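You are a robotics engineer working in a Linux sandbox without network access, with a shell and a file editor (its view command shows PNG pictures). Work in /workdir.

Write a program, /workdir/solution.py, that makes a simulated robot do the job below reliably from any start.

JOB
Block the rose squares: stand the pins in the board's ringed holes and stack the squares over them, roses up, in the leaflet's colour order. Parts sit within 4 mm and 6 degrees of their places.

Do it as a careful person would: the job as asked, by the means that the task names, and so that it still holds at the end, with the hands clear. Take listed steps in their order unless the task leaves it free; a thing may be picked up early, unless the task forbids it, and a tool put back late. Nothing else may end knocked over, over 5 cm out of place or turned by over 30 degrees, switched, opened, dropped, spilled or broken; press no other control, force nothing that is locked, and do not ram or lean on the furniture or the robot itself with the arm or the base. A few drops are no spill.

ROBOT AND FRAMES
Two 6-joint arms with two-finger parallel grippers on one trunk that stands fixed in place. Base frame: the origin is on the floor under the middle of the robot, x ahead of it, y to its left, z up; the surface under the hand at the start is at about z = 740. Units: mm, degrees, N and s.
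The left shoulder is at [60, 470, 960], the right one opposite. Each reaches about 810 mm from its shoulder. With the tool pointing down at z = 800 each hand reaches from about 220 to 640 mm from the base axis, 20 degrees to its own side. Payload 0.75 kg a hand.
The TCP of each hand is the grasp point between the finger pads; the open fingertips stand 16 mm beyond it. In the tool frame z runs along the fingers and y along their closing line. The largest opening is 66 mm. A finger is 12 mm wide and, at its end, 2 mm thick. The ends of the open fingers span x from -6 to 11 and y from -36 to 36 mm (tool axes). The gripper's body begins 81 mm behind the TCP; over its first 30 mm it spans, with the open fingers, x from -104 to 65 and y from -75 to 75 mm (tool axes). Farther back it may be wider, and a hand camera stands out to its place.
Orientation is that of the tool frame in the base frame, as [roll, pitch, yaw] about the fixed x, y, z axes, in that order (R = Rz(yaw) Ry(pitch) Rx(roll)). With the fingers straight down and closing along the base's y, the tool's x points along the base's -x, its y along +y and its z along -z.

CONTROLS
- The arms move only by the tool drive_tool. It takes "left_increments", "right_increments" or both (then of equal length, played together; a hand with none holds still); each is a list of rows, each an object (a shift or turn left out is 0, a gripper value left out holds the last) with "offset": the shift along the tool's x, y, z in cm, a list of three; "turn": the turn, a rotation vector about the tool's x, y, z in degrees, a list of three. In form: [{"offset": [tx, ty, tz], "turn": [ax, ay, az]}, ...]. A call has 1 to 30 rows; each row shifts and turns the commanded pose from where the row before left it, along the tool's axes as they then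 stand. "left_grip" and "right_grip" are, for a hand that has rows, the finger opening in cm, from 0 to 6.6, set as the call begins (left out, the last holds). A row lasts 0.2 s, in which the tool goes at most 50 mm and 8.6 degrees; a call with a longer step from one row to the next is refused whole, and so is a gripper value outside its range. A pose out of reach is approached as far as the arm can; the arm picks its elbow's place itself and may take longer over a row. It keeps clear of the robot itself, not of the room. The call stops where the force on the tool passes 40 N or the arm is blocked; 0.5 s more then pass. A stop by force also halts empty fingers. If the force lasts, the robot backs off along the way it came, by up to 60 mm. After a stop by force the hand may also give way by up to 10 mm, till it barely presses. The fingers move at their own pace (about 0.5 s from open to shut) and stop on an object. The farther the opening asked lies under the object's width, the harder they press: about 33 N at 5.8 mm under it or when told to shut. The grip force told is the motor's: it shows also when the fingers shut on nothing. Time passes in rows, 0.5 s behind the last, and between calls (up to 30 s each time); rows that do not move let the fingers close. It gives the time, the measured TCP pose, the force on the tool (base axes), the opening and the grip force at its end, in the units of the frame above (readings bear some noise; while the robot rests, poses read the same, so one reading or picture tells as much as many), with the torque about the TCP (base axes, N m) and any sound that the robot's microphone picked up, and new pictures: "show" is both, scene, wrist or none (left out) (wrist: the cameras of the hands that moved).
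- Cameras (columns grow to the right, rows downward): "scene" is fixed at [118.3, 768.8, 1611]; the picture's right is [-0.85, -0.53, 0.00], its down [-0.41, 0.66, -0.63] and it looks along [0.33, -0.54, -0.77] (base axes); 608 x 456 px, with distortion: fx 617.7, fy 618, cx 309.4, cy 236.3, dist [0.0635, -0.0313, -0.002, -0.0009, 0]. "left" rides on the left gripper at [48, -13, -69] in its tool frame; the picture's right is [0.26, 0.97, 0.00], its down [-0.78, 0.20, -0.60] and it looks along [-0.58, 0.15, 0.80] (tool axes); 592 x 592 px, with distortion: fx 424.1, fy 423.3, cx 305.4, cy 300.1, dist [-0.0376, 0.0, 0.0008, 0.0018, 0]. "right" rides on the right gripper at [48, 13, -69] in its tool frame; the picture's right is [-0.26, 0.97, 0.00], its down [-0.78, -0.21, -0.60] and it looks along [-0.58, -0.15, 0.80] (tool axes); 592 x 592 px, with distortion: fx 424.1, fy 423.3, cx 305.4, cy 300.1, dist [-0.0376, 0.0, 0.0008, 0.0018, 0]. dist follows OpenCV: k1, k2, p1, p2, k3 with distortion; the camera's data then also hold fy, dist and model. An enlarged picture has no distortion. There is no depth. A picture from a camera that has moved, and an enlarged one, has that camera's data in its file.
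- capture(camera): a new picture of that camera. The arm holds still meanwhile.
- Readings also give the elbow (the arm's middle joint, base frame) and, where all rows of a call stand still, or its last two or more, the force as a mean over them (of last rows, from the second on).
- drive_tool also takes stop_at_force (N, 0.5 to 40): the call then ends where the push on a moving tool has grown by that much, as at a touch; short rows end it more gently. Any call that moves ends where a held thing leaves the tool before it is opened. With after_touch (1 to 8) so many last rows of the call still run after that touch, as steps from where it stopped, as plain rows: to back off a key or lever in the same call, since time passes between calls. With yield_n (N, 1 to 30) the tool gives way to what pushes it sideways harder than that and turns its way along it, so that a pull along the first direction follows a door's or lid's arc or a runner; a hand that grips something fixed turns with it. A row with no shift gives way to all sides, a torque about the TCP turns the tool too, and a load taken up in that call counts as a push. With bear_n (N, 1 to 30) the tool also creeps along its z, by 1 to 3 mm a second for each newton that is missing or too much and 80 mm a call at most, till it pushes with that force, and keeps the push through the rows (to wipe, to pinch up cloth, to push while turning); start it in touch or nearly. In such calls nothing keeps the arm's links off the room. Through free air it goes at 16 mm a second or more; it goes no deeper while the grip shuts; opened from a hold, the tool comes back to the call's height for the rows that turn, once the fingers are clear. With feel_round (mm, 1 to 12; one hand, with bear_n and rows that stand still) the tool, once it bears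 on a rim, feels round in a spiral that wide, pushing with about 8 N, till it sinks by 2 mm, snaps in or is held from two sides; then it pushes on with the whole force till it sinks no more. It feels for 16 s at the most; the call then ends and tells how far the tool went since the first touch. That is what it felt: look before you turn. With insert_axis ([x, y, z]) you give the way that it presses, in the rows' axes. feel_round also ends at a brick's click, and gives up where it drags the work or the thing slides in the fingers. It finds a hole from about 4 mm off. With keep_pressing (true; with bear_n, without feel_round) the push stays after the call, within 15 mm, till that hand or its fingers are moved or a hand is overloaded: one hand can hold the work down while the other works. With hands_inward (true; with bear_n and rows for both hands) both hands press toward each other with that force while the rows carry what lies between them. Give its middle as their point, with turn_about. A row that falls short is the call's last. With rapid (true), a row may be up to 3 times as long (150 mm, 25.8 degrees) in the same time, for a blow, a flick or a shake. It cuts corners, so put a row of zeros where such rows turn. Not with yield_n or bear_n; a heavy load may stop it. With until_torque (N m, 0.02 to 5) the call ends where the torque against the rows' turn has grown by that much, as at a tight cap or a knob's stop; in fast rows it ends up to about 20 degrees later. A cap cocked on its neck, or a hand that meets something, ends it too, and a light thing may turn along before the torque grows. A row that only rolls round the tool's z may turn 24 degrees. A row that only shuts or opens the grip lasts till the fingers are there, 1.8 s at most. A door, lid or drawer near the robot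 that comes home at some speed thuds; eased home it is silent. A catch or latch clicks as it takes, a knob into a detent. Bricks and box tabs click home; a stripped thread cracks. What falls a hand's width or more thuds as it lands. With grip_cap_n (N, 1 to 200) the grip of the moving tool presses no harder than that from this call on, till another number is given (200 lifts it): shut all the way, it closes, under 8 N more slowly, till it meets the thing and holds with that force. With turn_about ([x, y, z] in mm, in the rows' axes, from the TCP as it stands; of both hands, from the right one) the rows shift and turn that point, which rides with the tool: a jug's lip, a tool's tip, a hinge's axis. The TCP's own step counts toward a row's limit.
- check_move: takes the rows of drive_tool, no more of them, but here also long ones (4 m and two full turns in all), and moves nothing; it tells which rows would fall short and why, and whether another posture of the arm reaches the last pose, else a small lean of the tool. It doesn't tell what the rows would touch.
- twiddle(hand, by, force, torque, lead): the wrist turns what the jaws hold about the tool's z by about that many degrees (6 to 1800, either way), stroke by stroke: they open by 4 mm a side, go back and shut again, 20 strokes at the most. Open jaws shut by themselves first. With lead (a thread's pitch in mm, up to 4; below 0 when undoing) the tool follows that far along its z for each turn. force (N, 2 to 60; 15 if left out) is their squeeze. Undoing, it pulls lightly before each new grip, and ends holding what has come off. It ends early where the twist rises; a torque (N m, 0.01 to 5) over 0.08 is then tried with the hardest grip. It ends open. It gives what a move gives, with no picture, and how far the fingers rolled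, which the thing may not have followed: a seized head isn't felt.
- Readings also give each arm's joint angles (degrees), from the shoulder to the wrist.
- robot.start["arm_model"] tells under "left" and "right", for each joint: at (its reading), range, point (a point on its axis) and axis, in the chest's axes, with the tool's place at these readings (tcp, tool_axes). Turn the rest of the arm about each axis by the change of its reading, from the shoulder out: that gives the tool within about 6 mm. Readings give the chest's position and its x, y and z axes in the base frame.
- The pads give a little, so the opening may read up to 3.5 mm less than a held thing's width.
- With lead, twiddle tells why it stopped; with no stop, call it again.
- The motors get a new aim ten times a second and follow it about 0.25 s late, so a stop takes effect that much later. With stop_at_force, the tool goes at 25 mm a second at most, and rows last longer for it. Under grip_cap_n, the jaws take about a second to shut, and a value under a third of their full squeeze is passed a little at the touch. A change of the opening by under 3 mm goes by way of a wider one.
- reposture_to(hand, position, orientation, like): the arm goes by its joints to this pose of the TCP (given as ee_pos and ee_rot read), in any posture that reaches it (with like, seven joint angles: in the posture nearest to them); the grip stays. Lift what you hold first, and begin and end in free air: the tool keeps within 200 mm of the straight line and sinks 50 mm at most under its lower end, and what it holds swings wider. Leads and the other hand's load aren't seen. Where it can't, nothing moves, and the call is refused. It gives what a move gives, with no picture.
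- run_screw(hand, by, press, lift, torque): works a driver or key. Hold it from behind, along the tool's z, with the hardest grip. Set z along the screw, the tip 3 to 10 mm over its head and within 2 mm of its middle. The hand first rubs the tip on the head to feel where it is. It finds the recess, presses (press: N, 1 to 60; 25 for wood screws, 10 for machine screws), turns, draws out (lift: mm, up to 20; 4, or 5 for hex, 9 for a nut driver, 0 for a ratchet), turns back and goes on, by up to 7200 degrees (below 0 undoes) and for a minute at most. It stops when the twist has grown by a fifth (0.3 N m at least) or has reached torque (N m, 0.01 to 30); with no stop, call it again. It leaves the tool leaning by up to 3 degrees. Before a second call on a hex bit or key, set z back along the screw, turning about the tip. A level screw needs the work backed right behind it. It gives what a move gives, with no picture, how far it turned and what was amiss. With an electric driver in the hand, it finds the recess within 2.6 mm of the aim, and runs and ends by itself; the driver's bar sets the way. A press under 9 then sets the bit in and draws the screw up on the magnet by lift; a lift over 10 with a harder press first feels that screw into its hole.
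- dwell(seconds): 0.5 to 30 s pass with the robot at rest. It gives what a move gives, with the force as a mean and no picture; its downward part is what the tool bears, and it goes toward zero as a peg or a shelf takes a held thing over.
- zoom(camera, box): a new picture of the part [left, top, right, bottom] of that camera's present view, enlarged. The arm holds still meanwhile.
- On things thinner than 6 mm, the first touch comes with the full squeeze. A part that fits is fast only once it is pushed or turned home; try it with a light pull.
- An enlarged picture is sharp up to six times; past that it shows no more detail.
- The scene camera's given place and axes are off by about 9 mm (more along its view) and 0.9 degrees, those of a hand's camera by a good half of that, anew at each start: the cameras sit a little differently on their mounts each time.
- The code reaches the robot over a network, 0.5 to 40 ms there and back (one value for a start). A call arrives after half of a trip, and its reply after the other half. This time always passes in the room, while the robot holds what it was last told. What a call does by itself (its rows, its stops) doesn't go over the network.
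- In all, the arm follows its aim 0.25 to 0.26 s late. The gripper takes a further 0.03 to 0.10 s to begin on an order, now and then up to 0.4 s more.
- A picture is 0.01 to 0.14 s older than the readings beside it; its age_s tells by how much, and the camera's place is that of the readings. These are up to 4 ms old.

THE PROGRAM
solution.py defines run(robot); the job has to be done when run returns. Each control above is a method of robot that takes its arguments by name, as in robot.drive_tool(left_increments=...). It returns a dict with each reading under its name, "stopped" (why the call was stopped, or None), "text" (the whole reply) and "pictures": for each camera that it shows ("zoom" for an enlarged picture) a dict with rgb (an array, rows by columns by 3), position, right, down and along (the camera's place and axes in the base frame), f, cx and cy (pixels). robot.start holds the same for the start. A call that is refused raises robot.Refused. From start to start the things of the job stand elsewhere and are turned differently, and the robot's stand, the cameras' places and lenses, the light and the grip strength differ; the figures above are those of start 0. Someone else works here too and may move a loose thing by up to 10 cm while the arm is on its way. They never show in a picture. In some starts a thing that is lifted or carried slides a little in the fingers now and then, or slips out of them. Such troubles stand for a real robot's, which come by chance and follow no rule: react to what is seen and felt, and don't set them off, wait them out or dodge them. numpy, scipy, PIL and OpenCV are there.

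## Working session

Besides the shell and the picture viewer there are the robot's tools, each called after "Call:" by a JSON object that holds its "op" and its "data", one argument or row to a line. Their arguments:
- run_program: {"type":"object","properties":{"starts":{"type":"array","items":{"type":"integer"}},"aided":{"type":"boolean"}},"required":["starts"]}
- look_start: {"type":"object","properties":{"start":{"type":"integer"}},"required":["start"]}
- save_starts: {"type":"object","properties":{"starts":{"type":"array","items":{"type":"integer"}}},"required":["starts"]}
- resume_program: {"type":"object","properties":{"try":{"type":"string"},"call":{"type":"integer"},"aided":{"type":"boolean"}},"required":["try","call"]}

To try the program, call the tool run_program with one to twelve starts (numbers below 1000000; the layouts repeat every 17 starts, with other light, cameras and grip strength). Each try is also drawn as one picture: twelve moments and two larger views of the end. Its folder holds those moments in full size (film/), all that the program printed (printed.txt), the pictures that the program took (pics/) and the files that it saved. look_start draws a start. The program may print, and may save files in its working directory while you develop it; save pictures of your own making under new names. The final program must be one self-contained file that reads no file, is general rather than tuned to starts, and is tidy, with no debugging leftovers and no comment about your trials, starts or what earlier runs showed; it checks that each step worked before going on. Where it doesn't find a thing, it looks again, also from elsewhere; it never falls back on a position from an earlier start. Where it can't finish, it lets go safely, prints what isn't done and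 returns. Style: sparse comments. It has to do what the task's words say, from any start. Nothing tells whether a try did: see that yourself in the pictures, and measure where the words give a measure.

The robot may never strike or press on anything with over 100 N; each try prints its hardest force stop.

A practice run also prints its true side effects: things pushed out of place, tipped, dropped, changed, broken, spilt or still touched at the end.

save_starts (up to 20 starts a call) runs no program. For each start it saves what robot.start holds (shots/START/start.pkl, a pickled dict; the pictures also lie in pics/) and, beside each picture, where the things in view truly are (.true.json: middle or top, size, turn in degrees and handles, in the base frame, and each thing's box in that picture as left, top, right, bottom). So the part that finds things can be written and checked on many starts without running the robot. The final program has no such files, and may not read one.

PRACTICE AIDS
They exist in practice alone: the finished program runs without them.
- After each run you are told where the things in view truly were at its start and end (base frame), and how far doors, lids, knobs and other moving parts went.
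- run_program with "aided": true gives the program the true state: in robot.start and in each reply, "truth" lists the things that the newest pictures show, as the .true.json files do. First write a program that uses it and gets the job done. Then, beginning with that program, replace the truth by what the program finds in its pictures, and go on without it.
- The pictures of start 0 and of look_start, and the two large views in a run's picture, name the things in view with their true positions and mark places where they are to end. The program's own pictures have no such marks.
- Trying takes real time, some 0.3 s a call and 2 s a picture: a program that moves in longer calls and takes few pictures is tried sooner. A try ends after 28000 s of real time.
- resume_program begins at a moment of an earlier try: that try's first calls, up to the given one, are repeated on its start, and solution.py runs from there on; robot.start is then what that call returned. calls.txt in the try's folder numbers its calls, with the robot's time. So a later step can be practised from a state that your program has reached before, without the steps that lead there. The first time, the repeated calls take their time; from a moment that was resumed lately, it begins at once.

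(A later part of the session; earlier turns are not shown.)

```bash
cd /workdir && ls && wc -l src/*.py
```

```text
dev
pics
runs
shots
solution.py
src
start0
  123 src/a_geom.py
   79 src/b_cam.py
  204 src/c_things.py
   90 src/d_board.py
  122 src/d_pinview.py
   73 src/e_hand.py
  267 src/f_arm.py
  182 src/g_job.py
  268 src/h_pins.py
  388 src/i_squares.py
   32 src/j_run.py
 1828 total
```

```bash
cd /workdir && cat src/a_geom.py src/b_cam.py src/c_things.py
```

```text
"""Stand the pins in the blocking board and stack the rose squares over them."""
import contextlib
import functools
import itertools

import cv2
import numpy as np
from scipy.optimize import least_squares
from scipy.spatial.transform import Rotation

UP = np.array([0.0, 0.0, 1.0])
TABLE = 740.0
DECK = 25.0
PIN_LENGTH, PIN_RADIUS, HOLE_DEPTH = 85.0, 2.5, 18.3
STANDING = PIN_LENGTH - HOLE_DEPTH
PIN_TOP = TABLE + DECK + STANDING


# ---------------------------------------------------------------- geometry

def norm(v, axis=None):
    return np.linalg.norm(v, axis=axis)


def unit(v):
    return v / norm(v, -1)[..., None]


def turn(vector):
    return cv2.Rodrigues(np.radians(np.asarray(vector, float)))[0]


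def turn_of(R):
    return Rotation.from_matrix(R[:3, :3]).as_rotvec(degrees=True)


def pose(R=np.eye(3), p=(0, 0, 0)):
    T = np.eye(4)
    T[:3, :3], T[:3, 3] = R, p
    return T


def flat_pose(x, y, z, yaw):
    return pose(turn([0, 0, yaw]), [x, y, z])


def nudge(six):
    return pose(turn(six[3:6]), six[:3])


def inverse(T):
    return pose(T[:3, :3].T, -T[:3, :3].T @ T[:3, 3])


def carry(T, points):
    return np.asarray(points, float) @ T[:3, :3].T + T[:3, 3]


def shifted(T, by):
    return pose(T[:3, :3], T[:3, 3] + by)


def pivoted(T, point, vector):
    return pose(p=point) @ pose(turn(vector)) @ shifted(T, -point)


def circle(count):
    angles = np.arange(count) * 2 * np.pi / count
    return np.c_[np.cos(angles), np.sin(angles), 0 * angles]


def corners(x, y):
    return np.array([[-x, -y, 0], [-x, y, 0], [x, -y, 0], [x, y, 0]], float)


def bearing(v):
    return np.degrees(np.arctan2(v[1], v[0]))


def yaw_of(T):
    return bearing(T[:2, 0])


def lean_of(axis):
    return np.degrees(np.arccos(np.clip(axis[2] / norm(axis), -1, 1)))


def wrap(angle, period=360.0):
    return (angle + period / 2) % period - period / 2


def levelled(T):
    return flat_pose(*T[:3, 3], yaw_of(T))


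def blend(A, B, share):
    R = turn(share * turn_of(B[:3, :3] @ A[:3, :3].T)) @ A[:3, :3]
    return pose(R, A[:3, 3] + share * (B[:3, 3] - A[:3, 3]))


def hand_axes(heading, tilt):
    """Fingers down, then swung by tilt towards the heading; the closing line stays level."""
    return turn([0, 0, heading]) @ turn([0, -tilt, 0]) @ np.diag([-1.0, 1.0, -1.0])


def heading_of(T):
    return bearing(T[:2, 1]) - 90


def hand_at(point, heading, tilt, pad):
    R = hand_axes(heading, tilt)
    return pose(R, point - R @ pad)


def first(options):
    """The option whose first entry, its cost, is least."""
    return min(options, key=lambda option: option[0])


class Trouble(Exception):
    pass


# ---------------------------------------------------------------- pictures

def white_of(rgb):
    pixels = rgb.reshape(-1, 3)[::7].astype(float)
    top = pixels.max(1)
    pixels = pixels[(top > 80) & (top < 250) & (pixels.min(1) > 0.7 * top)]
    return np.median(pixels / pixels.mean(1, keepdims=True), 0) if len(pixels) > 200 else np.ones(3)


def sample(image, pixels):
    pixels = np.clip(pixels, -1e4, 1e4).astype(np.float32)
    return cv2.remap(image, pixels[..., 0], pixels[..., 1], cv2.INTER_LINEAR, borderValue=0)


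def chroma(rgb):
    r, g, b = np.moveaxis(np.log(rgb + 12), -1, 0)
    return np.stack([r - g, b - (r + g) / 2], -1)


class View:
    """A picture with its lens and the best known pose of its camera."""

    def __init__(self, picture, white=1.0):
        self.rgb = np.ascontiguousarray(picture["rgb"] / white, np.float32)
        self.open = np.ones(self.rgb.shape[:2], np.float32)
        u, _, vt = np.linalg.svd(np.array([picture["right"], picture["down"], picture["along"]], float).T)
        self.pose = pose(u @ vt, picture["position"])
        self.K = np.array([[picture["f"], 0, picture["cx"]],
                           [0, picture.get("fy", picture["f"]), picture["cy"]], [0, 0, 1.0]])
        self.dist = np.array(picture.get("dist", np.zeros(5)), float)

    @property
    def eye(self):
        return self.pose[:3, 3]

    def project(self, local):
        z = np.maximum(local[..., 2], 1e-3)
        x, y = local[..., 0] / z, local[..., 1] / z
        k1, k2, p1, p2, k3 = self.dist
        r = np.minimum(x * x + y * y, 1.5)
        gain = 1 + r * (k1 + r * (k2 + r * k3))
        u = x * gain + 2 * p1 * x * y + p2 * (r + 2 * x * x)
        v = y * gain + p1 * (r + 2 * y * y) + 2 * p2 * x * y
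        return np.stack([self.K[0, 0] * u + self.K[0, 2], self.K[1, 1] * v + self.K[1, 2]], -1)

    def pixels(self, points):
        return self.project(carry(inverse(self.pose), points))

    def rays(self, pixels):
        flat = cv2.undistortPoints(np.asarray(pixels, float).reshape(-1, 1, 2), self.K, self.dist)
        return np.c_[flat.reshape(-1, 2), np.ones(len(flat))] @ self.pose[:3, :3].T

    def pale(self):
        """1 where the picture is as light and colourless as the table."""
        top = self.rgb.max(2)
        return ((self.rgb.min(2) > 0.7 * top) & (top > 0.4 * np.percentile(top, 85))).astype(np.float32)

    def cover(self, points):
        """Mark what a convex body hides."""
        local = carry(inverse(self.pose), points)
        hull = cv2.convexHull(self.project(local[local[:, 2] > 5]).astype(np.int32))
        cv2.fillConvexPoly(self.open, hull, 0)
        cv2.polylines(self.open, [hull], True, 0, int(self.K[0, 0] / 60))

    def plan(self, frame, half, scale, image=None):
        """The picture laid flat on the xy plane of a frame, at scale pixels a millimetre."""
        xs, ys = (np.arange(-h * scale, h * scale + 1) / scale for h in half)
        T = inverse(self.pose) @ frame
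        local = xs[None, :, None] * T[:3, 0] + ys[:, None, None] * T[:3, 1] + T[:3, 3]
        return sample(self.rgb if image is None else image, self.project(local))

    def locate(self, points, pixels, guess):
        """The pose of a thing whose points lie at these pixels."""
        T = inverse(self.pose) @ guess
        r, t = cv2.solvePnPRefineLM(np.ascontiguousarray(points), np.ascontiguousarray(pixels), self.K,
                                    self.dist, cv2.Rodrigues(T[:3, :3])[0], T[:3, 3:].copy())
        return self.pose @ pose(cv2.Rodrigues(r)[0], t.ravel())


# ---------------------------------------------------------------- flat things

class Slab:
    """A rectangular thing of one colour. Its frame lies at the middle of its underside."""

    def __init__(self, name, half, thickness, hue, saturation, band=None, eyelets=(), dark=False):
        self.name, self.half, self.thickness = name, np.array(half, float), thickness
        self.hue, self.saturation, self.band, self.dark = hue, saturation, band, dark
        self.period = 90 if half[0] == half[1] else 180
        points, normals = [], []
        for k, sign in itertools.product((0, 1), (-1, 1)):
            out, along = sign * np.eye(3)[k], np.eye(3)[1 - k]
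            for s in np.linspace(-1, 1, 30) * (half[1 - k] - 7):
                points.append(out * half[k] + s * along)
                normals.append(out)
        for eyelet, out in itertools.product(eyelets, circle(12)):
            points.append(eyelet - EYELET * out)
            normals.append(out)
        self.points, self.normals = np.array(points), np.array(normals)
        self.pose, self.upset = None, False

    def likeness(self, view):
        """1 where the picture has this thing's colour, -1 where it has not."""
        hue, saturation, _ = cv2.split(cv2.cvtColor(cv2.GaussianBlur(view.rgb, (0, 0), 0.8) + 6, cv2.COLOR_RGB2HSV))
        (hue_from, hue_to), (low, high) = self.hue, self.saturation
        inside = np.minimum(((hue_to - hue_from) / 2 - abs(wrap(hue - (hue_from + hue_to) / 2))) / 2,
                            np.minimum(saturation - low, high - saturation) / 0.04)
        return np.clip(inside, -1, 1).astype(np.float32)

    def spot(self, view, around, half, height=0):
        """Search a region at a height over the table: the best match (0 to 1) and its pose."""
        scale, half = 0.4, np.ceil(np.array(half) / 5) * 5
        frame = pose(p=[*around[:2], TABLE + height + 0.7 * self.thickness])
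        plan = view.plan(frame, half, scale, self.likeness(view) * view.open)
        reach = int((norm(self.half) + 30) * scale)
        pale = 0.5 + cv2.blur(view.plan(frame, half, scale, (view.pale() - 0.5) * view.open), (2 * reach, 2 * reach))
        y, x = np.mgrid[-reach:reach + 1, -reach:reach + 1] / scale
        best = (-1, None)
        for yaw in np.arange(0, self.period, 5 if self.band is None else 7.5):
            local = np.stack([x, y], -1) @ turn([0, 0, yaw])[:2, :2]
            beyond = (abs(local) - self.half).max(-1)
            own = (beyond < 0) & (beyond > -(self.band or 25))
            other = (beyond > 2 + self.thickness / 4) & (beyond < 10 + self.thickness / 2)
            if self.band:
                other |= (beyond < -self.band - 3) & (beyond > -self.band - 10)
            match = cv2.filter2D(plan, -1, own / own.sum() - other / other.sum(), borderType=cv2.BORDER_CONSTANT)
            _, score, _, at = cv2.minMaxLoc(match * np.minimum(pale + 0.3, 1))
            if score / 2 > best[0]:
                best = (score / 2, flat_pose(*(frame[:2, 3] + np.array(at) / scale - half), TABLE + height, yaw))
        return best

    def match(self, view, T):
        """From 0 to 1: how much more of this thing's colour shows just inside its outline than outside."""
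        rim, normals = self.points[:120] + self.thickness * UP, self.normals[:120]
        far = np.einsum("ij,ij->i", carry(inverse(T), view.eye) - rim, normals) < 0
        pixels = view.pixels(carry(T, np.array([rim - 5 * normals, rim + 5 * normals - np.outer(~far, self.thickness * UP)])))
        seen = sample(view.open, pixels).min(0) > 0.99
        inner, outer = sample(self.likeness(view), pixels)[:, seen]
        return (inner - outer).sum() / 2 / max(seen.sum(), 10)

    def gaps(self, half, centres, yaw):
        """The gaps between this thing and a rectangle laid at each of some places."""
        own, other = self.pose[:2, :2], turn([0, 0, yaw])[:2, :2]
        axes = np.c_[own, other]
        return (abs((centres - self.pose[:2, 3]) @ axes) - self.half @ abs(own.T @ axes) - half @ abs(other.T @ axes)).max(1)

    def edges(self, view, T, reach, colour):
        """Where the outline truly lies, within reach of where a pose puts it."""
        eye = carry(inverse(T), view.eye)
        near = np.einsum("ij,ij->i", eye - self.points, self.normals) > 0
        points = self.points + np.where(near, 0, self.thickness)[:, None] * UP
        step = max(0.2, reach / 15)
        offsets, width = np.arange(-23, 24) * step, 8
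        pixels = view.pixels(carry(T, points[:, None] + offsets[:, None] * self.normals[:, None]))
        seen = sample(view.open, pixels) > 0.99
        gap = norm(chroma(sample(view.rgb, pixels)) - colour, -1)
        sums = np.pad(np.cumsum(np.minimum(gap, 0.45), 1), ((0, 0), (1, 0)))
        inner, outer = (sums[:, width:-width] - sums[:, :-2 * width]), (sums[:, 2 * width:] - sums[:, width:-width])
        rows, at = np.arange(len(points)), (outer - inner).argmax(1)
        window = at[:, None] + np.arange(2 * width)
        profile = gap[rows[:, None], window]
        low, high = np.median(profile[:, :5], 1), np.median(profile[:, -4:], 1)
        # A dark block's shaded side is not reliably told from its shadow, so only its far edges count.
        seen[near] &= not self.dark
        good = seen[rows[:, None], window].all(1) & (high - low > 0.15) & (low < 0.36) & (at > 0) & (at < 31)
        share = np.clip((high[:, None] - profile) / np.maximum(high - low, 0.01)[:, None], 0, 1)
        found = offsets[at] + (share.sum(1) - 0.5) * step
        places = carry(T, points + found[:, None] * self.normals)
        return points[good], self.normals[good], places[good], seen[:, 15:32].all(1).sum()

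    def refine(self, view, guess, spread, reaches):
        """Fit the outline, keeping to about spread (mm and degrees) of the guess: the share that fits, and the pose."""
        likeness, x, T = self.likeness(view) * view.open, np.zeros(6), guess
        pixel = norm(T[:3, 3] - view.eye) / view.K[0, 0]
        for reach in np.maximum(reaches, 3.2 * pixel):
            inside = view.pixels(carry(T, self.points - 6 * self.normals + self.thickness * UP))[None]
            own = sample(likeness, inside) > 0
            if own.sum() < 12:
                return 0, None
            colour = np.median(chroma(sample(view.rgb, inside))[own], 0)
            points, normals, places, seen = self.edges(view, T, reach, colour)
            if len(points) < 20:
                return 0, None
            planes = np.cross(places - view.eye, np.cross(UP, normals) @ T[:3, :3].T)
            planes /= norm(planes, 1)[:, None]

            def misfit(x):
                return np.einsum("ij,ij->i", carry(guess @ nudge(x), points) - view.eye, planes)

            for _ in range(5):
                error = misfit(x)
                J = np.array([misfit(x + 0.01 * e) - error for e in np.eye(6)]).T / 0.01
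                weights = 0.5 / (1 + (error / (0.25 * reach)) ** 2) ** 2
                A = J.T @ (J * weights[:, None]) + np.diag(np.power(spread, -2.0))
                x -= np.linalg.solve(A, J.T @ (weights * error) + x / np.square(spread))
            T = guess @ nudge(x)
        fitting = abs(misfit(x)) < 0.7 + 1.5 * pixel
        sure = np.sqrt(np.diag(np.linalg.inv(A)))[[0, 1, 5]].max() < 1.5 + 2.2 * pixel
        return sure * fitting.sum() / max(seen, 50), T

    def fit(self, view, guesses, spread, reaches=(6, 3, 2), least=0.4):
        """The best pose that the outline gives from some guesses, or None."""
        best = (least, None)
        for guess in guesses:
            best = max(best, self.refine(view, guess, spread, reaches), key=lambda option: option[0])
            if best[0] > 0.75:
                break
        return best[1]

    def face(self, view, T):
        """1 if the thing shows at this pose, else 0. Dark wood has to stand out all round, to be told from the floor."""
        seen = sample(view.open, view.pixels(carry(T, self.points))[None]).mean()
        return int(not self.dark or seen > 0.55 and self.match(view, T) > 0.6)


class Square(Slab):
    """Its pose is that of its cloth, with z towards the side that shows; it is upset if that is the back."""

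    def __init__(self, colour, size, hue, saturation):
        half, band = {"large": (50.0, 12.5), "small": (40.0, 15.0)}[size]
        self.size, self.eyelets = size, corners(half - 10, half - 10)
        super().__init__(colour + " square", (half, half), 3.0, hue, saturation, band, self.eyelets)

    def face(self, view, T):
        """1 if a rose shows at this pose, -1 if just its back does, and 0 if neither."""
        frame, radius = T @ pose(p=7 * UP), np.hypot(*np.mgrid[-28:29, -28:29])
        colours, seen = chroma(view.plan(frame, (28, 28), 1)), view.plan(frame, (28, 28), 1, view.open) > 0.99
        rose = np.median(colours[radius < 5], 0)
        if seen[radius < 20].mean() < 0.9 or rose[0] < 0.15 or norm(rose) < 0.4:
            return 0
        along, across = colours @ rose / (rose @ rose), colours @ [-rose[1], rose[0]] / (rose @ rose)
        return 1 if ((along > 0.65) & (abs(across) < 0.35) & (radius < 28)).sum() > 900 else -1

    def glimpses(self, view):
        """Poses, however tilted, that explain the largest patches of this colour."""
        mask = cv2.morphologyEx(np.uint8(self.likeness(view) * view.open > 0), cv2.MORPH_CLOSE, np.ones((7, 7)))
        hulls = [cv2.convexHull(patch) for patch in cv2.findContours(mask, cv2.RETR_EXTERNAL, cv2.CHAIN_APPROX_SIMPLE)[0]]
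        for hull in sorted(hulls, key=cv2.contourArea, reverse=True)[:4]:
            if len(hull) > 4 and cv2.contourArea(hull) > 800:
                quad = cv2.approxPolyN(hull, 4).reshape(-1, 2).astype(float)
                found = cv2.solvePnPGeneric(corners(*self.half)[[0, 1, 3, 2]], quad, view.K, view.dist, flags=cv2.SOLVEPNP_IPPE)
                for r, t in zip(*found[1:3]):
                    T = view.pose @ pose(cv2.Rodrigues(r)[0], t.ravel())
                    if TABLE - 25 < T[2, 3] < PIN_TOP + 50:
                        yield T if carry(inverse(T), view.eye)[2] > 0 else T @ pose(turn([180, 0, 0]))

    def height(self):
        """Of its lowest point, over the table."""
        rose = 16 * circle(12) + (self.thickness - ROSE_TOP if self.upset else ROSE_TOP) * UP
        return carry(self.pose, np.vstack([corners(*self.half), rose]))[:, 2].min() - TABLE

    def lies_well(self):
        return not self.upset and is_flat(self.pose)


def is_flat(T):
    return lean_of(T[:3, 2]) < 5 and T[2, 3] < TABLE + 6


def leaflet_order():
    return [Square("teal", "large", (165, 200), (0.25, 2)), Square("blue", "small", (205, 240), (0.3, 2)),
            Square("yellow", "large", (37, 58), (0.45, 2)), Square("orange", "small", (10, 30), (0.55, 2)),
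            Square("purple", "large", (258, 298), (0.25, 2)), Square("green", "small", (90, 135), (0.25, 2)),
            Square("pink", "large", (325, 358), (0.22, 0.62))]


def make_board():
    return Slab("board", (130, 80), DECK, (28, 44), (0.35, 0.75))


def make_holder():
    return Slab("pin block", (80, 33), DECK, (2, 29), (0.2, 0.66), dark=True)


def make_place(half, T):
    place = Slab("place", half, 0, None, None)
    place.pose = T
    return place


EYELET, ROSE_TOP = 4.6, 15.0
SLOTS = np.array([[x, y, DECK] for x in (-60, -20, 20, 60) for y in (-18, 18)])
```

```bash
cd /workdir && cat src/d_board.py src/d_pinview.py src/e_hand.py
```

```text
# ---------------------------------------------------------------- the board's holes

HOLES = np.array([[x, y, DECK] for x in range(-110, 111, 20) for y in range(-60, 61, 20)])
RINGS = {"large": corners(40, 40) + [-70, 0, DECK], "small": corners(30, 30) + [60, -10, DECK]}
RINGED = np.vstack(list(RINGS.values()))
CHAMFER = 0.7


def is_ringed(hole):
    return norm(RINGED - hole, 1).min() < 1


def hole_pixels(view, board, window):
    scale, deck = 3, board @ pose(p=DECK * UP)
    plan, seen = view.plan(deck, (130, 80), scale), view.plan(deck, (130, 80), scale, view.open)
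    grey = np.log(plan[..., 0] + plan[..., 1] + 8)
    radius = np.hypot(*np.mgrid[-15:16, -15:16]) / scale
    core, rim = (radius < 2.6).astype(np.float32), ((radius > 3.2) & (radius < 4.4)).astype(np.float32)
    darkness = cv2.filter2D(grey, -1, rim / rim.sum() - core / core.sum())
    spokes, radii = circle(16)[:, :2], np.arange(1.2, 4.6, 0.1)
    w, points, places = int(window * scale), [], []
    for hole in HOLES:
        j, i = ((hole[:2] + [130, 80]) * scale).astype(int)
        patch = darkness[i - w:i + w + 1, j - w:j + w + 1]
        di, dj = np.unravel_index(patch.argmax(), patch.shape)
        if patch[di, dj] < 0.17 or min(di, dj) == 0 or max(di, dj) == 2 * w or seen[i, j] < 1:
            continue
        middle = np.array([j + dj - w, i + di - w])
        profile = sample(grey, middle + scale * spokes[:, None] * radii[None, :, None])
        around = profile[:, -6:].mean(1)
        red, green, blue = plan[middle[1] - 14:middle[1] + 15, middle[0] - 14:middle[0] + 15].mean((0, 1))
        if np.ptp(around) > 0.45 or blue > 0.75 * red or not 0.6 * red < green < 0.95 * red:
            continue
        rise = np.maximum(np.diff(np.exp(profile - around[:, None]), axis=1), 0) ** 3
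        edge = rise @ (radii[:-1] + 0.05) / (rise.sum(1) + 1e-12)
        points.append(hole - CHAMFER * UP)
        places.append([*(middle / scale - [130, 80] + spokes.T @ edge / 8), 0])
    return np.array(points), view.pixels(carry(deck, np.reshape(places, (-1, 3))))


def track_board(view, board, windows=(6, 2.5, 1.5)):
    """Fit the grid of holes from a guess good to a few millimetres: (pose, points, pixels) or None."""
    for window in windows:
        points, pixels = hole_pixels(view, board, window)
        for _ in range(3):
            if len(points) < 10 or np.linalg.svd(points - points.mean(0))[1][1] < 30:
                return None
            board = view.locate(points, pixels, board)
            error = norm(view.pixels(carry(board, points)) - pixels, 1)
            good = error < max(2.5 * np.median(error), 0.5)
            points, pixels = points[good], pixels[good]
    millimetres = np.median(error) * norm(board[:3, 3] - view.eye) / view.K[0, 0]
    return (board, points, pixels) if millimetres < 0.45 and lean_of(board[:3, 2]) < 10 else None


def trim_board(view, board):
    """Correct a nearly right pose of the board by the holes in view, however few: the pose, or None."""
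    x = np.zeros(4)

    def misses(x):
        return view.pixels(carry(board @ flat_pose(*x), points)) - pixels

    for window in (6, 2):
        points, pixels = hole_pixels(view, board @ flat_pose(*x), window)
        if len(points) < 3:
            return None
        x = least_squares(lambda x: np.r_[misses(x).ravel(), x / [12, 12, 3, 1.5]], x,
                          loss="soft_l1", f_scale=0.5, max_nfev=20).x
    return board @ flat_pose(*x) if (norm(misses(x), 1) < 1.5).sum() >= max(3, 0.6 * len(points)) else None


def rings_seen(view, board, holes=RINGED):
    """How many of the red and blue rings show where they belong."""
    ring, wood = (view.pixels(carry(board, holes[:, None] + radius * circle(16))) for radius in (6.3, 10))
    redder, bluer = np.moveaxis(chroma(sample(view.rgb, ring)) - chroma(sample(view.rgb, wood)), -1, 0)
    seen = sample(view.open, wood) > 0.99
    shows = seen & np.where(holes[:, :1] < 0, redder > 0.25, bluer > 0.5)
    return (shows.sum(1) >= np.maximum(0.4 * seen.sum(1), 2)).sum()


def find_bare_board(view, slab, guess):
    """From a rough pose: the outline, then the holes, then by the rings which way round it lies."""
    outline = slab.fit(view, [guess], (20, 20, 15, 4, 4, 10), (15, 10, 6, 4))
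    for flip in (0, 180) if outline is not None else ():
        found = track_board(view, outline @ flat_pose(0, 0, 0, flip))
        if found and rings_seen(view, found[0]) >= 3:
            return found
    return None


# ---------------------------------------------------------------- pins in pictures

@functools.lru_cache(8)
def grain(view):
    """The way the edges run, in doubled angles. Steel mirrors its surroundings, so faint edges count too."""
    smooth = cv2.GaussianBlur(np.log(view.rgb + 25), (0, 0), 1.0)
    slope = cv2.Sobel(smooth, -1, 1, 0) / 8 + 1j * cv2.Sobel(smooth, -1, 0, 1) / 8
    field = view.open * (slope ** 2).sum(2) / ((abs(slope) ** 2).sum(2) + 0.02 ** 2)
    return np.dstack([field.real, field.imag]).astype(np.float32)


def pin_scores(view, end, base, ends, bare):
    """How well a pin's pointed end and its shaft show, for each place of the end; with their shares in view."""
    axis = (end - base) / norm(end - base)
    ring = circle(36)[:, :2] @ np.linalg.svd(axis[None])[2][1:]
    rings = np.vstack([end + 1.2 * ring, end - 4.5 * axis + PIN_RADIUS * ring, base + PIN_RADIUS * ring])
    hull = cv2.convexHull(view.pixels(rings).astype(np.float32))[:, 0] @ [1, 1j]
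    hull = np.r_[hull, hull[0]]
    lengths = np.r_[0, np.cumsum(abs(np.diff(hull)))]
    outline = np.interp(np.linspace(0, lengths[-1], 300), lengths, hull)
    tangents = np.gradient(outline) / abs(np.gradient(outline))
    near, far = view.pixels(np.array([end, base])) @ [1, 1j]
    outward, scale = (near - far) / abs(near - far), view.K[0, 0] / norm(end - view.eye)
    beyond = near + scale * outward * (np.arange(3, 8)[:, None] + [-2.5j, 2.5j]).ravel()
    points, normals = np.r_[outline, beyond], -np.r_[tangents, np.full(len(beyond), outward)] ** 2
    back, index = ((near - points) / (near - far)).real, np.arange(len(points))
    cap = (back < 2.5 * scale / abs(near - far)) & (index < len(outline))
    shaft = ~cap & (back < bare) & (index < len(outline)) & (index % 3 == 0)
    weights = np.c_[cap / cap.sum() - 0.04 * (index >= len(outline)), shaft / max(shaft.sum(), 1)]
    weights *= sample(view.open, np.dstack([points.real, points.imag])).T
    used = weights.any(1)
    if not used.any():
        return np.zeros((len(ends), 2)), np.zeros(2)
    places = points[used] + np.outer(view.pixels(ends) @ [1, 1j] - near, 1 - back[used])
    found = sample(grain(view), np.dstack([places.real, places.imag]))
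    return (found[..., 0] * normals[used].real + found[..., 1] * normals[used].imag) @ weights[used], \
        np.maximum(weights, 0).sum(0)


def find_pin(views, end, base, reach, bare=1.0):
    """Search for a pin's free end at its height, across and along the line of sight: its place, or None."""
    across, along = (np.arange(-r, r + 0.01, 0.2) for r in reach)
    axes = turn([0, 0, bearing(views[0].pose[:3, 2] + views[0].pose[:3, 1])]).T
    ends, best = end + np.stack(np.meshgrid(along, across, [0]), -1).reshape(-1, 3) @ axes, (0.72, None)
    for play in (0, -1.2, 1.2):
        parts = [pin_scores(view, end, base + play * axes[1], ends, bare) for view in views]
        scores, shares = (sum(part) for part in zip(*parts))
        i = scores.sum(1).argmax()
        cap, shaft = scores[i] / np.maximum(shares, 0.4)
        if min(cap, shaft) > 0.25 and cap + shaft > best[0]:
            best = (cap + shaft, ends[i])
    return best[1]


STATIONS = np.array([(s, 1 / 13) for s in range(-36, 37, 6)] + [(s, -0.08) for s in (-52, -46, 46, 52)])


@functools.lru_cache(8)
def shades(view):
    smooth = cv2.GaussianBlur(view.rgb, (0, 0), 0.7)
    return np.dstack([np.log(smooth.mean(2) + 20), 1.5 * chroma(smooth)[..., 1], grain(view)])


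def stripe_scores(view, pins):
    """How well a whole pin shows, given its middle and its axis: as a smooth grey stripe unlike both its flanks."""
    T, (along, weights) = inverse(view.pose), STATIONS.T
    middles, axes = carry(T, pins[:, 0]), pins[:, 1] @ T[:3, :3].T
    line = view.project(middles[:, None] + along[:, None] * axes[:, None]) @ [1, 1j]
    way = np.exp(1j * np.angle(line[:, -1:] - line[:, :1]))
    places = [line + aside * 1j * way * view.K[0, 0] / middles[:, 2:] for aside in (-5, -1.8, 0, 1.8, 5)]
    found = np.array([sample(shades(view), np.dstack([at.real, at.imag])) for at in places]).view(np.complex64)
    (left, *own, right), ways = found[..., 0], found[1:4:2, ..., 1]
    ridge = np.minimum(abs(own - left) + abs(own - right) - 1.3 * abs(left - right), 0.5).mean(0) / 0.5
    smooth, grey = -(ways.mean(0) * way.conj() ** 2).real, np.clip(1.3 - 0.7 * abs(own[1].imag), 0.4, 1)
    return (np.maximum(ridge, 0) * np.clip(2 * smooth, 0, 1) * grey) @ weights


def unrest(pins, blocks):
    """How far each pin is from resting with both its halves on the table or on blocks."""
    points = pins[:, :1] + np.linspace(-40, 40, 10)[:, None] * pins[:, 1:]
    over = np.any([(abs(carry(inverse(block.pose), points)[..., :2]) < block.half).all(-1) for block in blocks], 0)
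    return abs((points[..., 2] - PIN_RADIUS - TABLE - DECK * over).reshape(-1, 2, 5).min(2)).sum(1)


def stripes(view, around):
    """The likeliest places of a level pin near a point, in one picture."""
    grid, found, kept = np.mgrid[-150:151:15, -150:151:2, 0:1].reshape(3, -1).T, [], []
    for yaw in range(0, 180, 4):
        R = turn([0, 0, yaw])
        pins = np.stack(np.broadcast_arrays([*around[:2], TABLE + 15] + grid @ R.T, R[:, 0]), 1)
        scores = stripe_scores(view, pins)
        found += [(scores[i], pins[i]) for i in np.argsort(scores)[-6:]]
    for _, pin in sorted(found, key=lambda option: -option[0]):
        if all(norm(np.cross(pin[0] - other[0], other[1])) > 8 or abs(pin[1] @ other[1]) < 0.9 for other in kept):
            kept.append(pin)
    return kept[:6]


def loose_pins(views, around, blocks):
    """Climb from the stripes in each picture to pins that all agree on: each with its score, its middle and axis."""
    noise = np.random.default_rng(0).normal
    for view in views:
        for pin in stripes(view, around):
            for depth, size in ((14, 1), (10, 1), (6, 1), (4, 0.7), (2, 0.5), (1, 0.3)):
                ends = pin[0] + np.outer([-0.5, 0.5], PIN_LENGTH * pin[1])
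                ends = ends + depth * noise(size=(1500, 2, 1)) * unit(ends - view.eye) + size * noise(size=(1500, 2, 3))
                axes = unit(ends[:, 1] - ends[:, 0])
                pins = np.vstack([[pin], np.stack([ends.mean(1) + depth / 2 * noise(size=(1500, 1)) * axes, axes], 1)])
                scores = np.mean([stripe_scores(each, pins) for each in views], 0)
                scores -= 0.2 * np.tanh(unrest(pins, blocks) / 20)
                pin = pins[scores.argmax()]
            yield scores.max(), pin


def rooted_pin(views, mouth):
    """The best pin that sticks in a hole, upright or not. It mirrors the wood there, so less contrast will do."""
    axes = unit(np.mgrid[-0.8:0.8:0.02, -0.8:0.8:0.02, 1:2].reshape(3, -1).T)
    pins = np.stack([mouth + (PIN_LENGTH / 2 - 5) * axes, axes], 1)
    scores = np.mean([stripe_scores(view, pins) for view in views], 0)
    return 1.8 * scores.max(), pins[scores.argmax()]


# ---------------------------------------------------------------- the hand's shape

# Sections of a finger: z, its span in x, and its span in y beyond half the opening.
FINGER = np.array([[-76, -21, 19, 0, 27], [-60, -21, 19, 7, 27], [-50, -30, 26, 7, 26], [-38, -26, 18, 5.7, 24],
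                   [0, -9, 11, 1.7, 9], [16, -3.5, 8.6, 0, 2]])
BODY = np.array([[[-22, -75, -95], [19, 75, -73]], [[-36, -75, -115], [30, 75, -90]],
                 [[43, -23, -94], [64, -7, -72]], [[19, -23, -92], [43, -7, -82]],
                 [[-110, -25, -138], [-36, 25, -92]]], float)


def shell(low, high, spacing):
    """Points on the faces of a box; a flat box gives its outline."""
    low, high = np.asarray(low, float), np.asarray(high, float)
    axes = [np.linspace(a, b, int(np.ceil((b - a) / spacing)) + 1) for a, b in zip(low, high)]
    points = np.stack(np.meshgrid(*axes), -1).reshape(-1, 3)
    return points[(((points == low) | (points == high)) & (high > low)).any(1)]


def finger_shell():
    rings = []
    for z in np.arange(16, -77, -4):
        x0, x1, y0, y1 = (np.interp(z, FINGER[:, 0], column) for column in FINGER.T[1:])
        rings.append(shell([x0, y0, z], [x1, y1, z], 5))
    return np.vstack(rings)


FINGER_SHELL = finger_shell()
BODY_SHELL = np.vstack([shell(*box, 7) for box in BODY])


def hand_shell(side, opening):
    finger = FINGER_SHELL + [0, opening / 2, 0]
    return np.vstack([finger, finger * [1, -1, 1], BODY_SHELL * [1, 1 if side == "left" else -1, 1]])


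def clearance(points, pins, slabs):
    """The least gap from points to upright pins, given by their tops, and to things lying on the table."""
    points, gap = points[points[:, 2] < PIN_TOP + 20], 20.0
    if not len(points):
        return gap
    for top in pins:
        away = points - top
        away[:, 2] = np.maximum(away[:, 2], 0)
        gap = min(gap, np.sqrt(np.einsum("ij,ij->i", away, away).min()) - PIN_RADIUS)
    for slab in slabs:
        local = carry(inverse(slab.pose), points)
        gap = min(gap, np.maximum((abs(local[:, :2]) - slab.half).max(1), local[:, 2] - slab.thickness).min())
    return gap


def headroom(points, pins, margin):
    """How far points may sink before they come within a margin of upright pins."""
    room = np.inf
    for top in pins:
        near = np.square(points[:, :2] - top[:2]).sum(1) < (PIN_RADIUS + margin) ** 2
        room = min(room, points[near, 2].min(initial=np.inf) - top[2] - margin)
    return room


def fingertips(views):
    """Pixels of the open fingers' inner corners, from pictures with differing backgrounds."""
    value = cv2.GaussianBlur(np.median([view.rgb.max(2) for view in views], 0), (0, 0), 0.8)
    dark = value < 0.45 * np.median(value[:150]) + 0.55 * np.percentile(value, 12)
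    _, labels, stats, middles = cv2.connectedComponentsWithStats(dark.astype(np.uint8))
    pixels = []
    for side in (-1, 1):
        label = 1 + np.argmax(stats[1:, 4] * (side * (middles[1:, 0] - value.shape[1] / 2) > 0))
        y, x = np.nonzero(labels == label)
        outermost = np.argsort(side * x + y)[:3]
        pixels.append([x[outermost].mean() - 0.7 * side, y[outermost].mean() - 0.7])
    return np.array(pixels)
```

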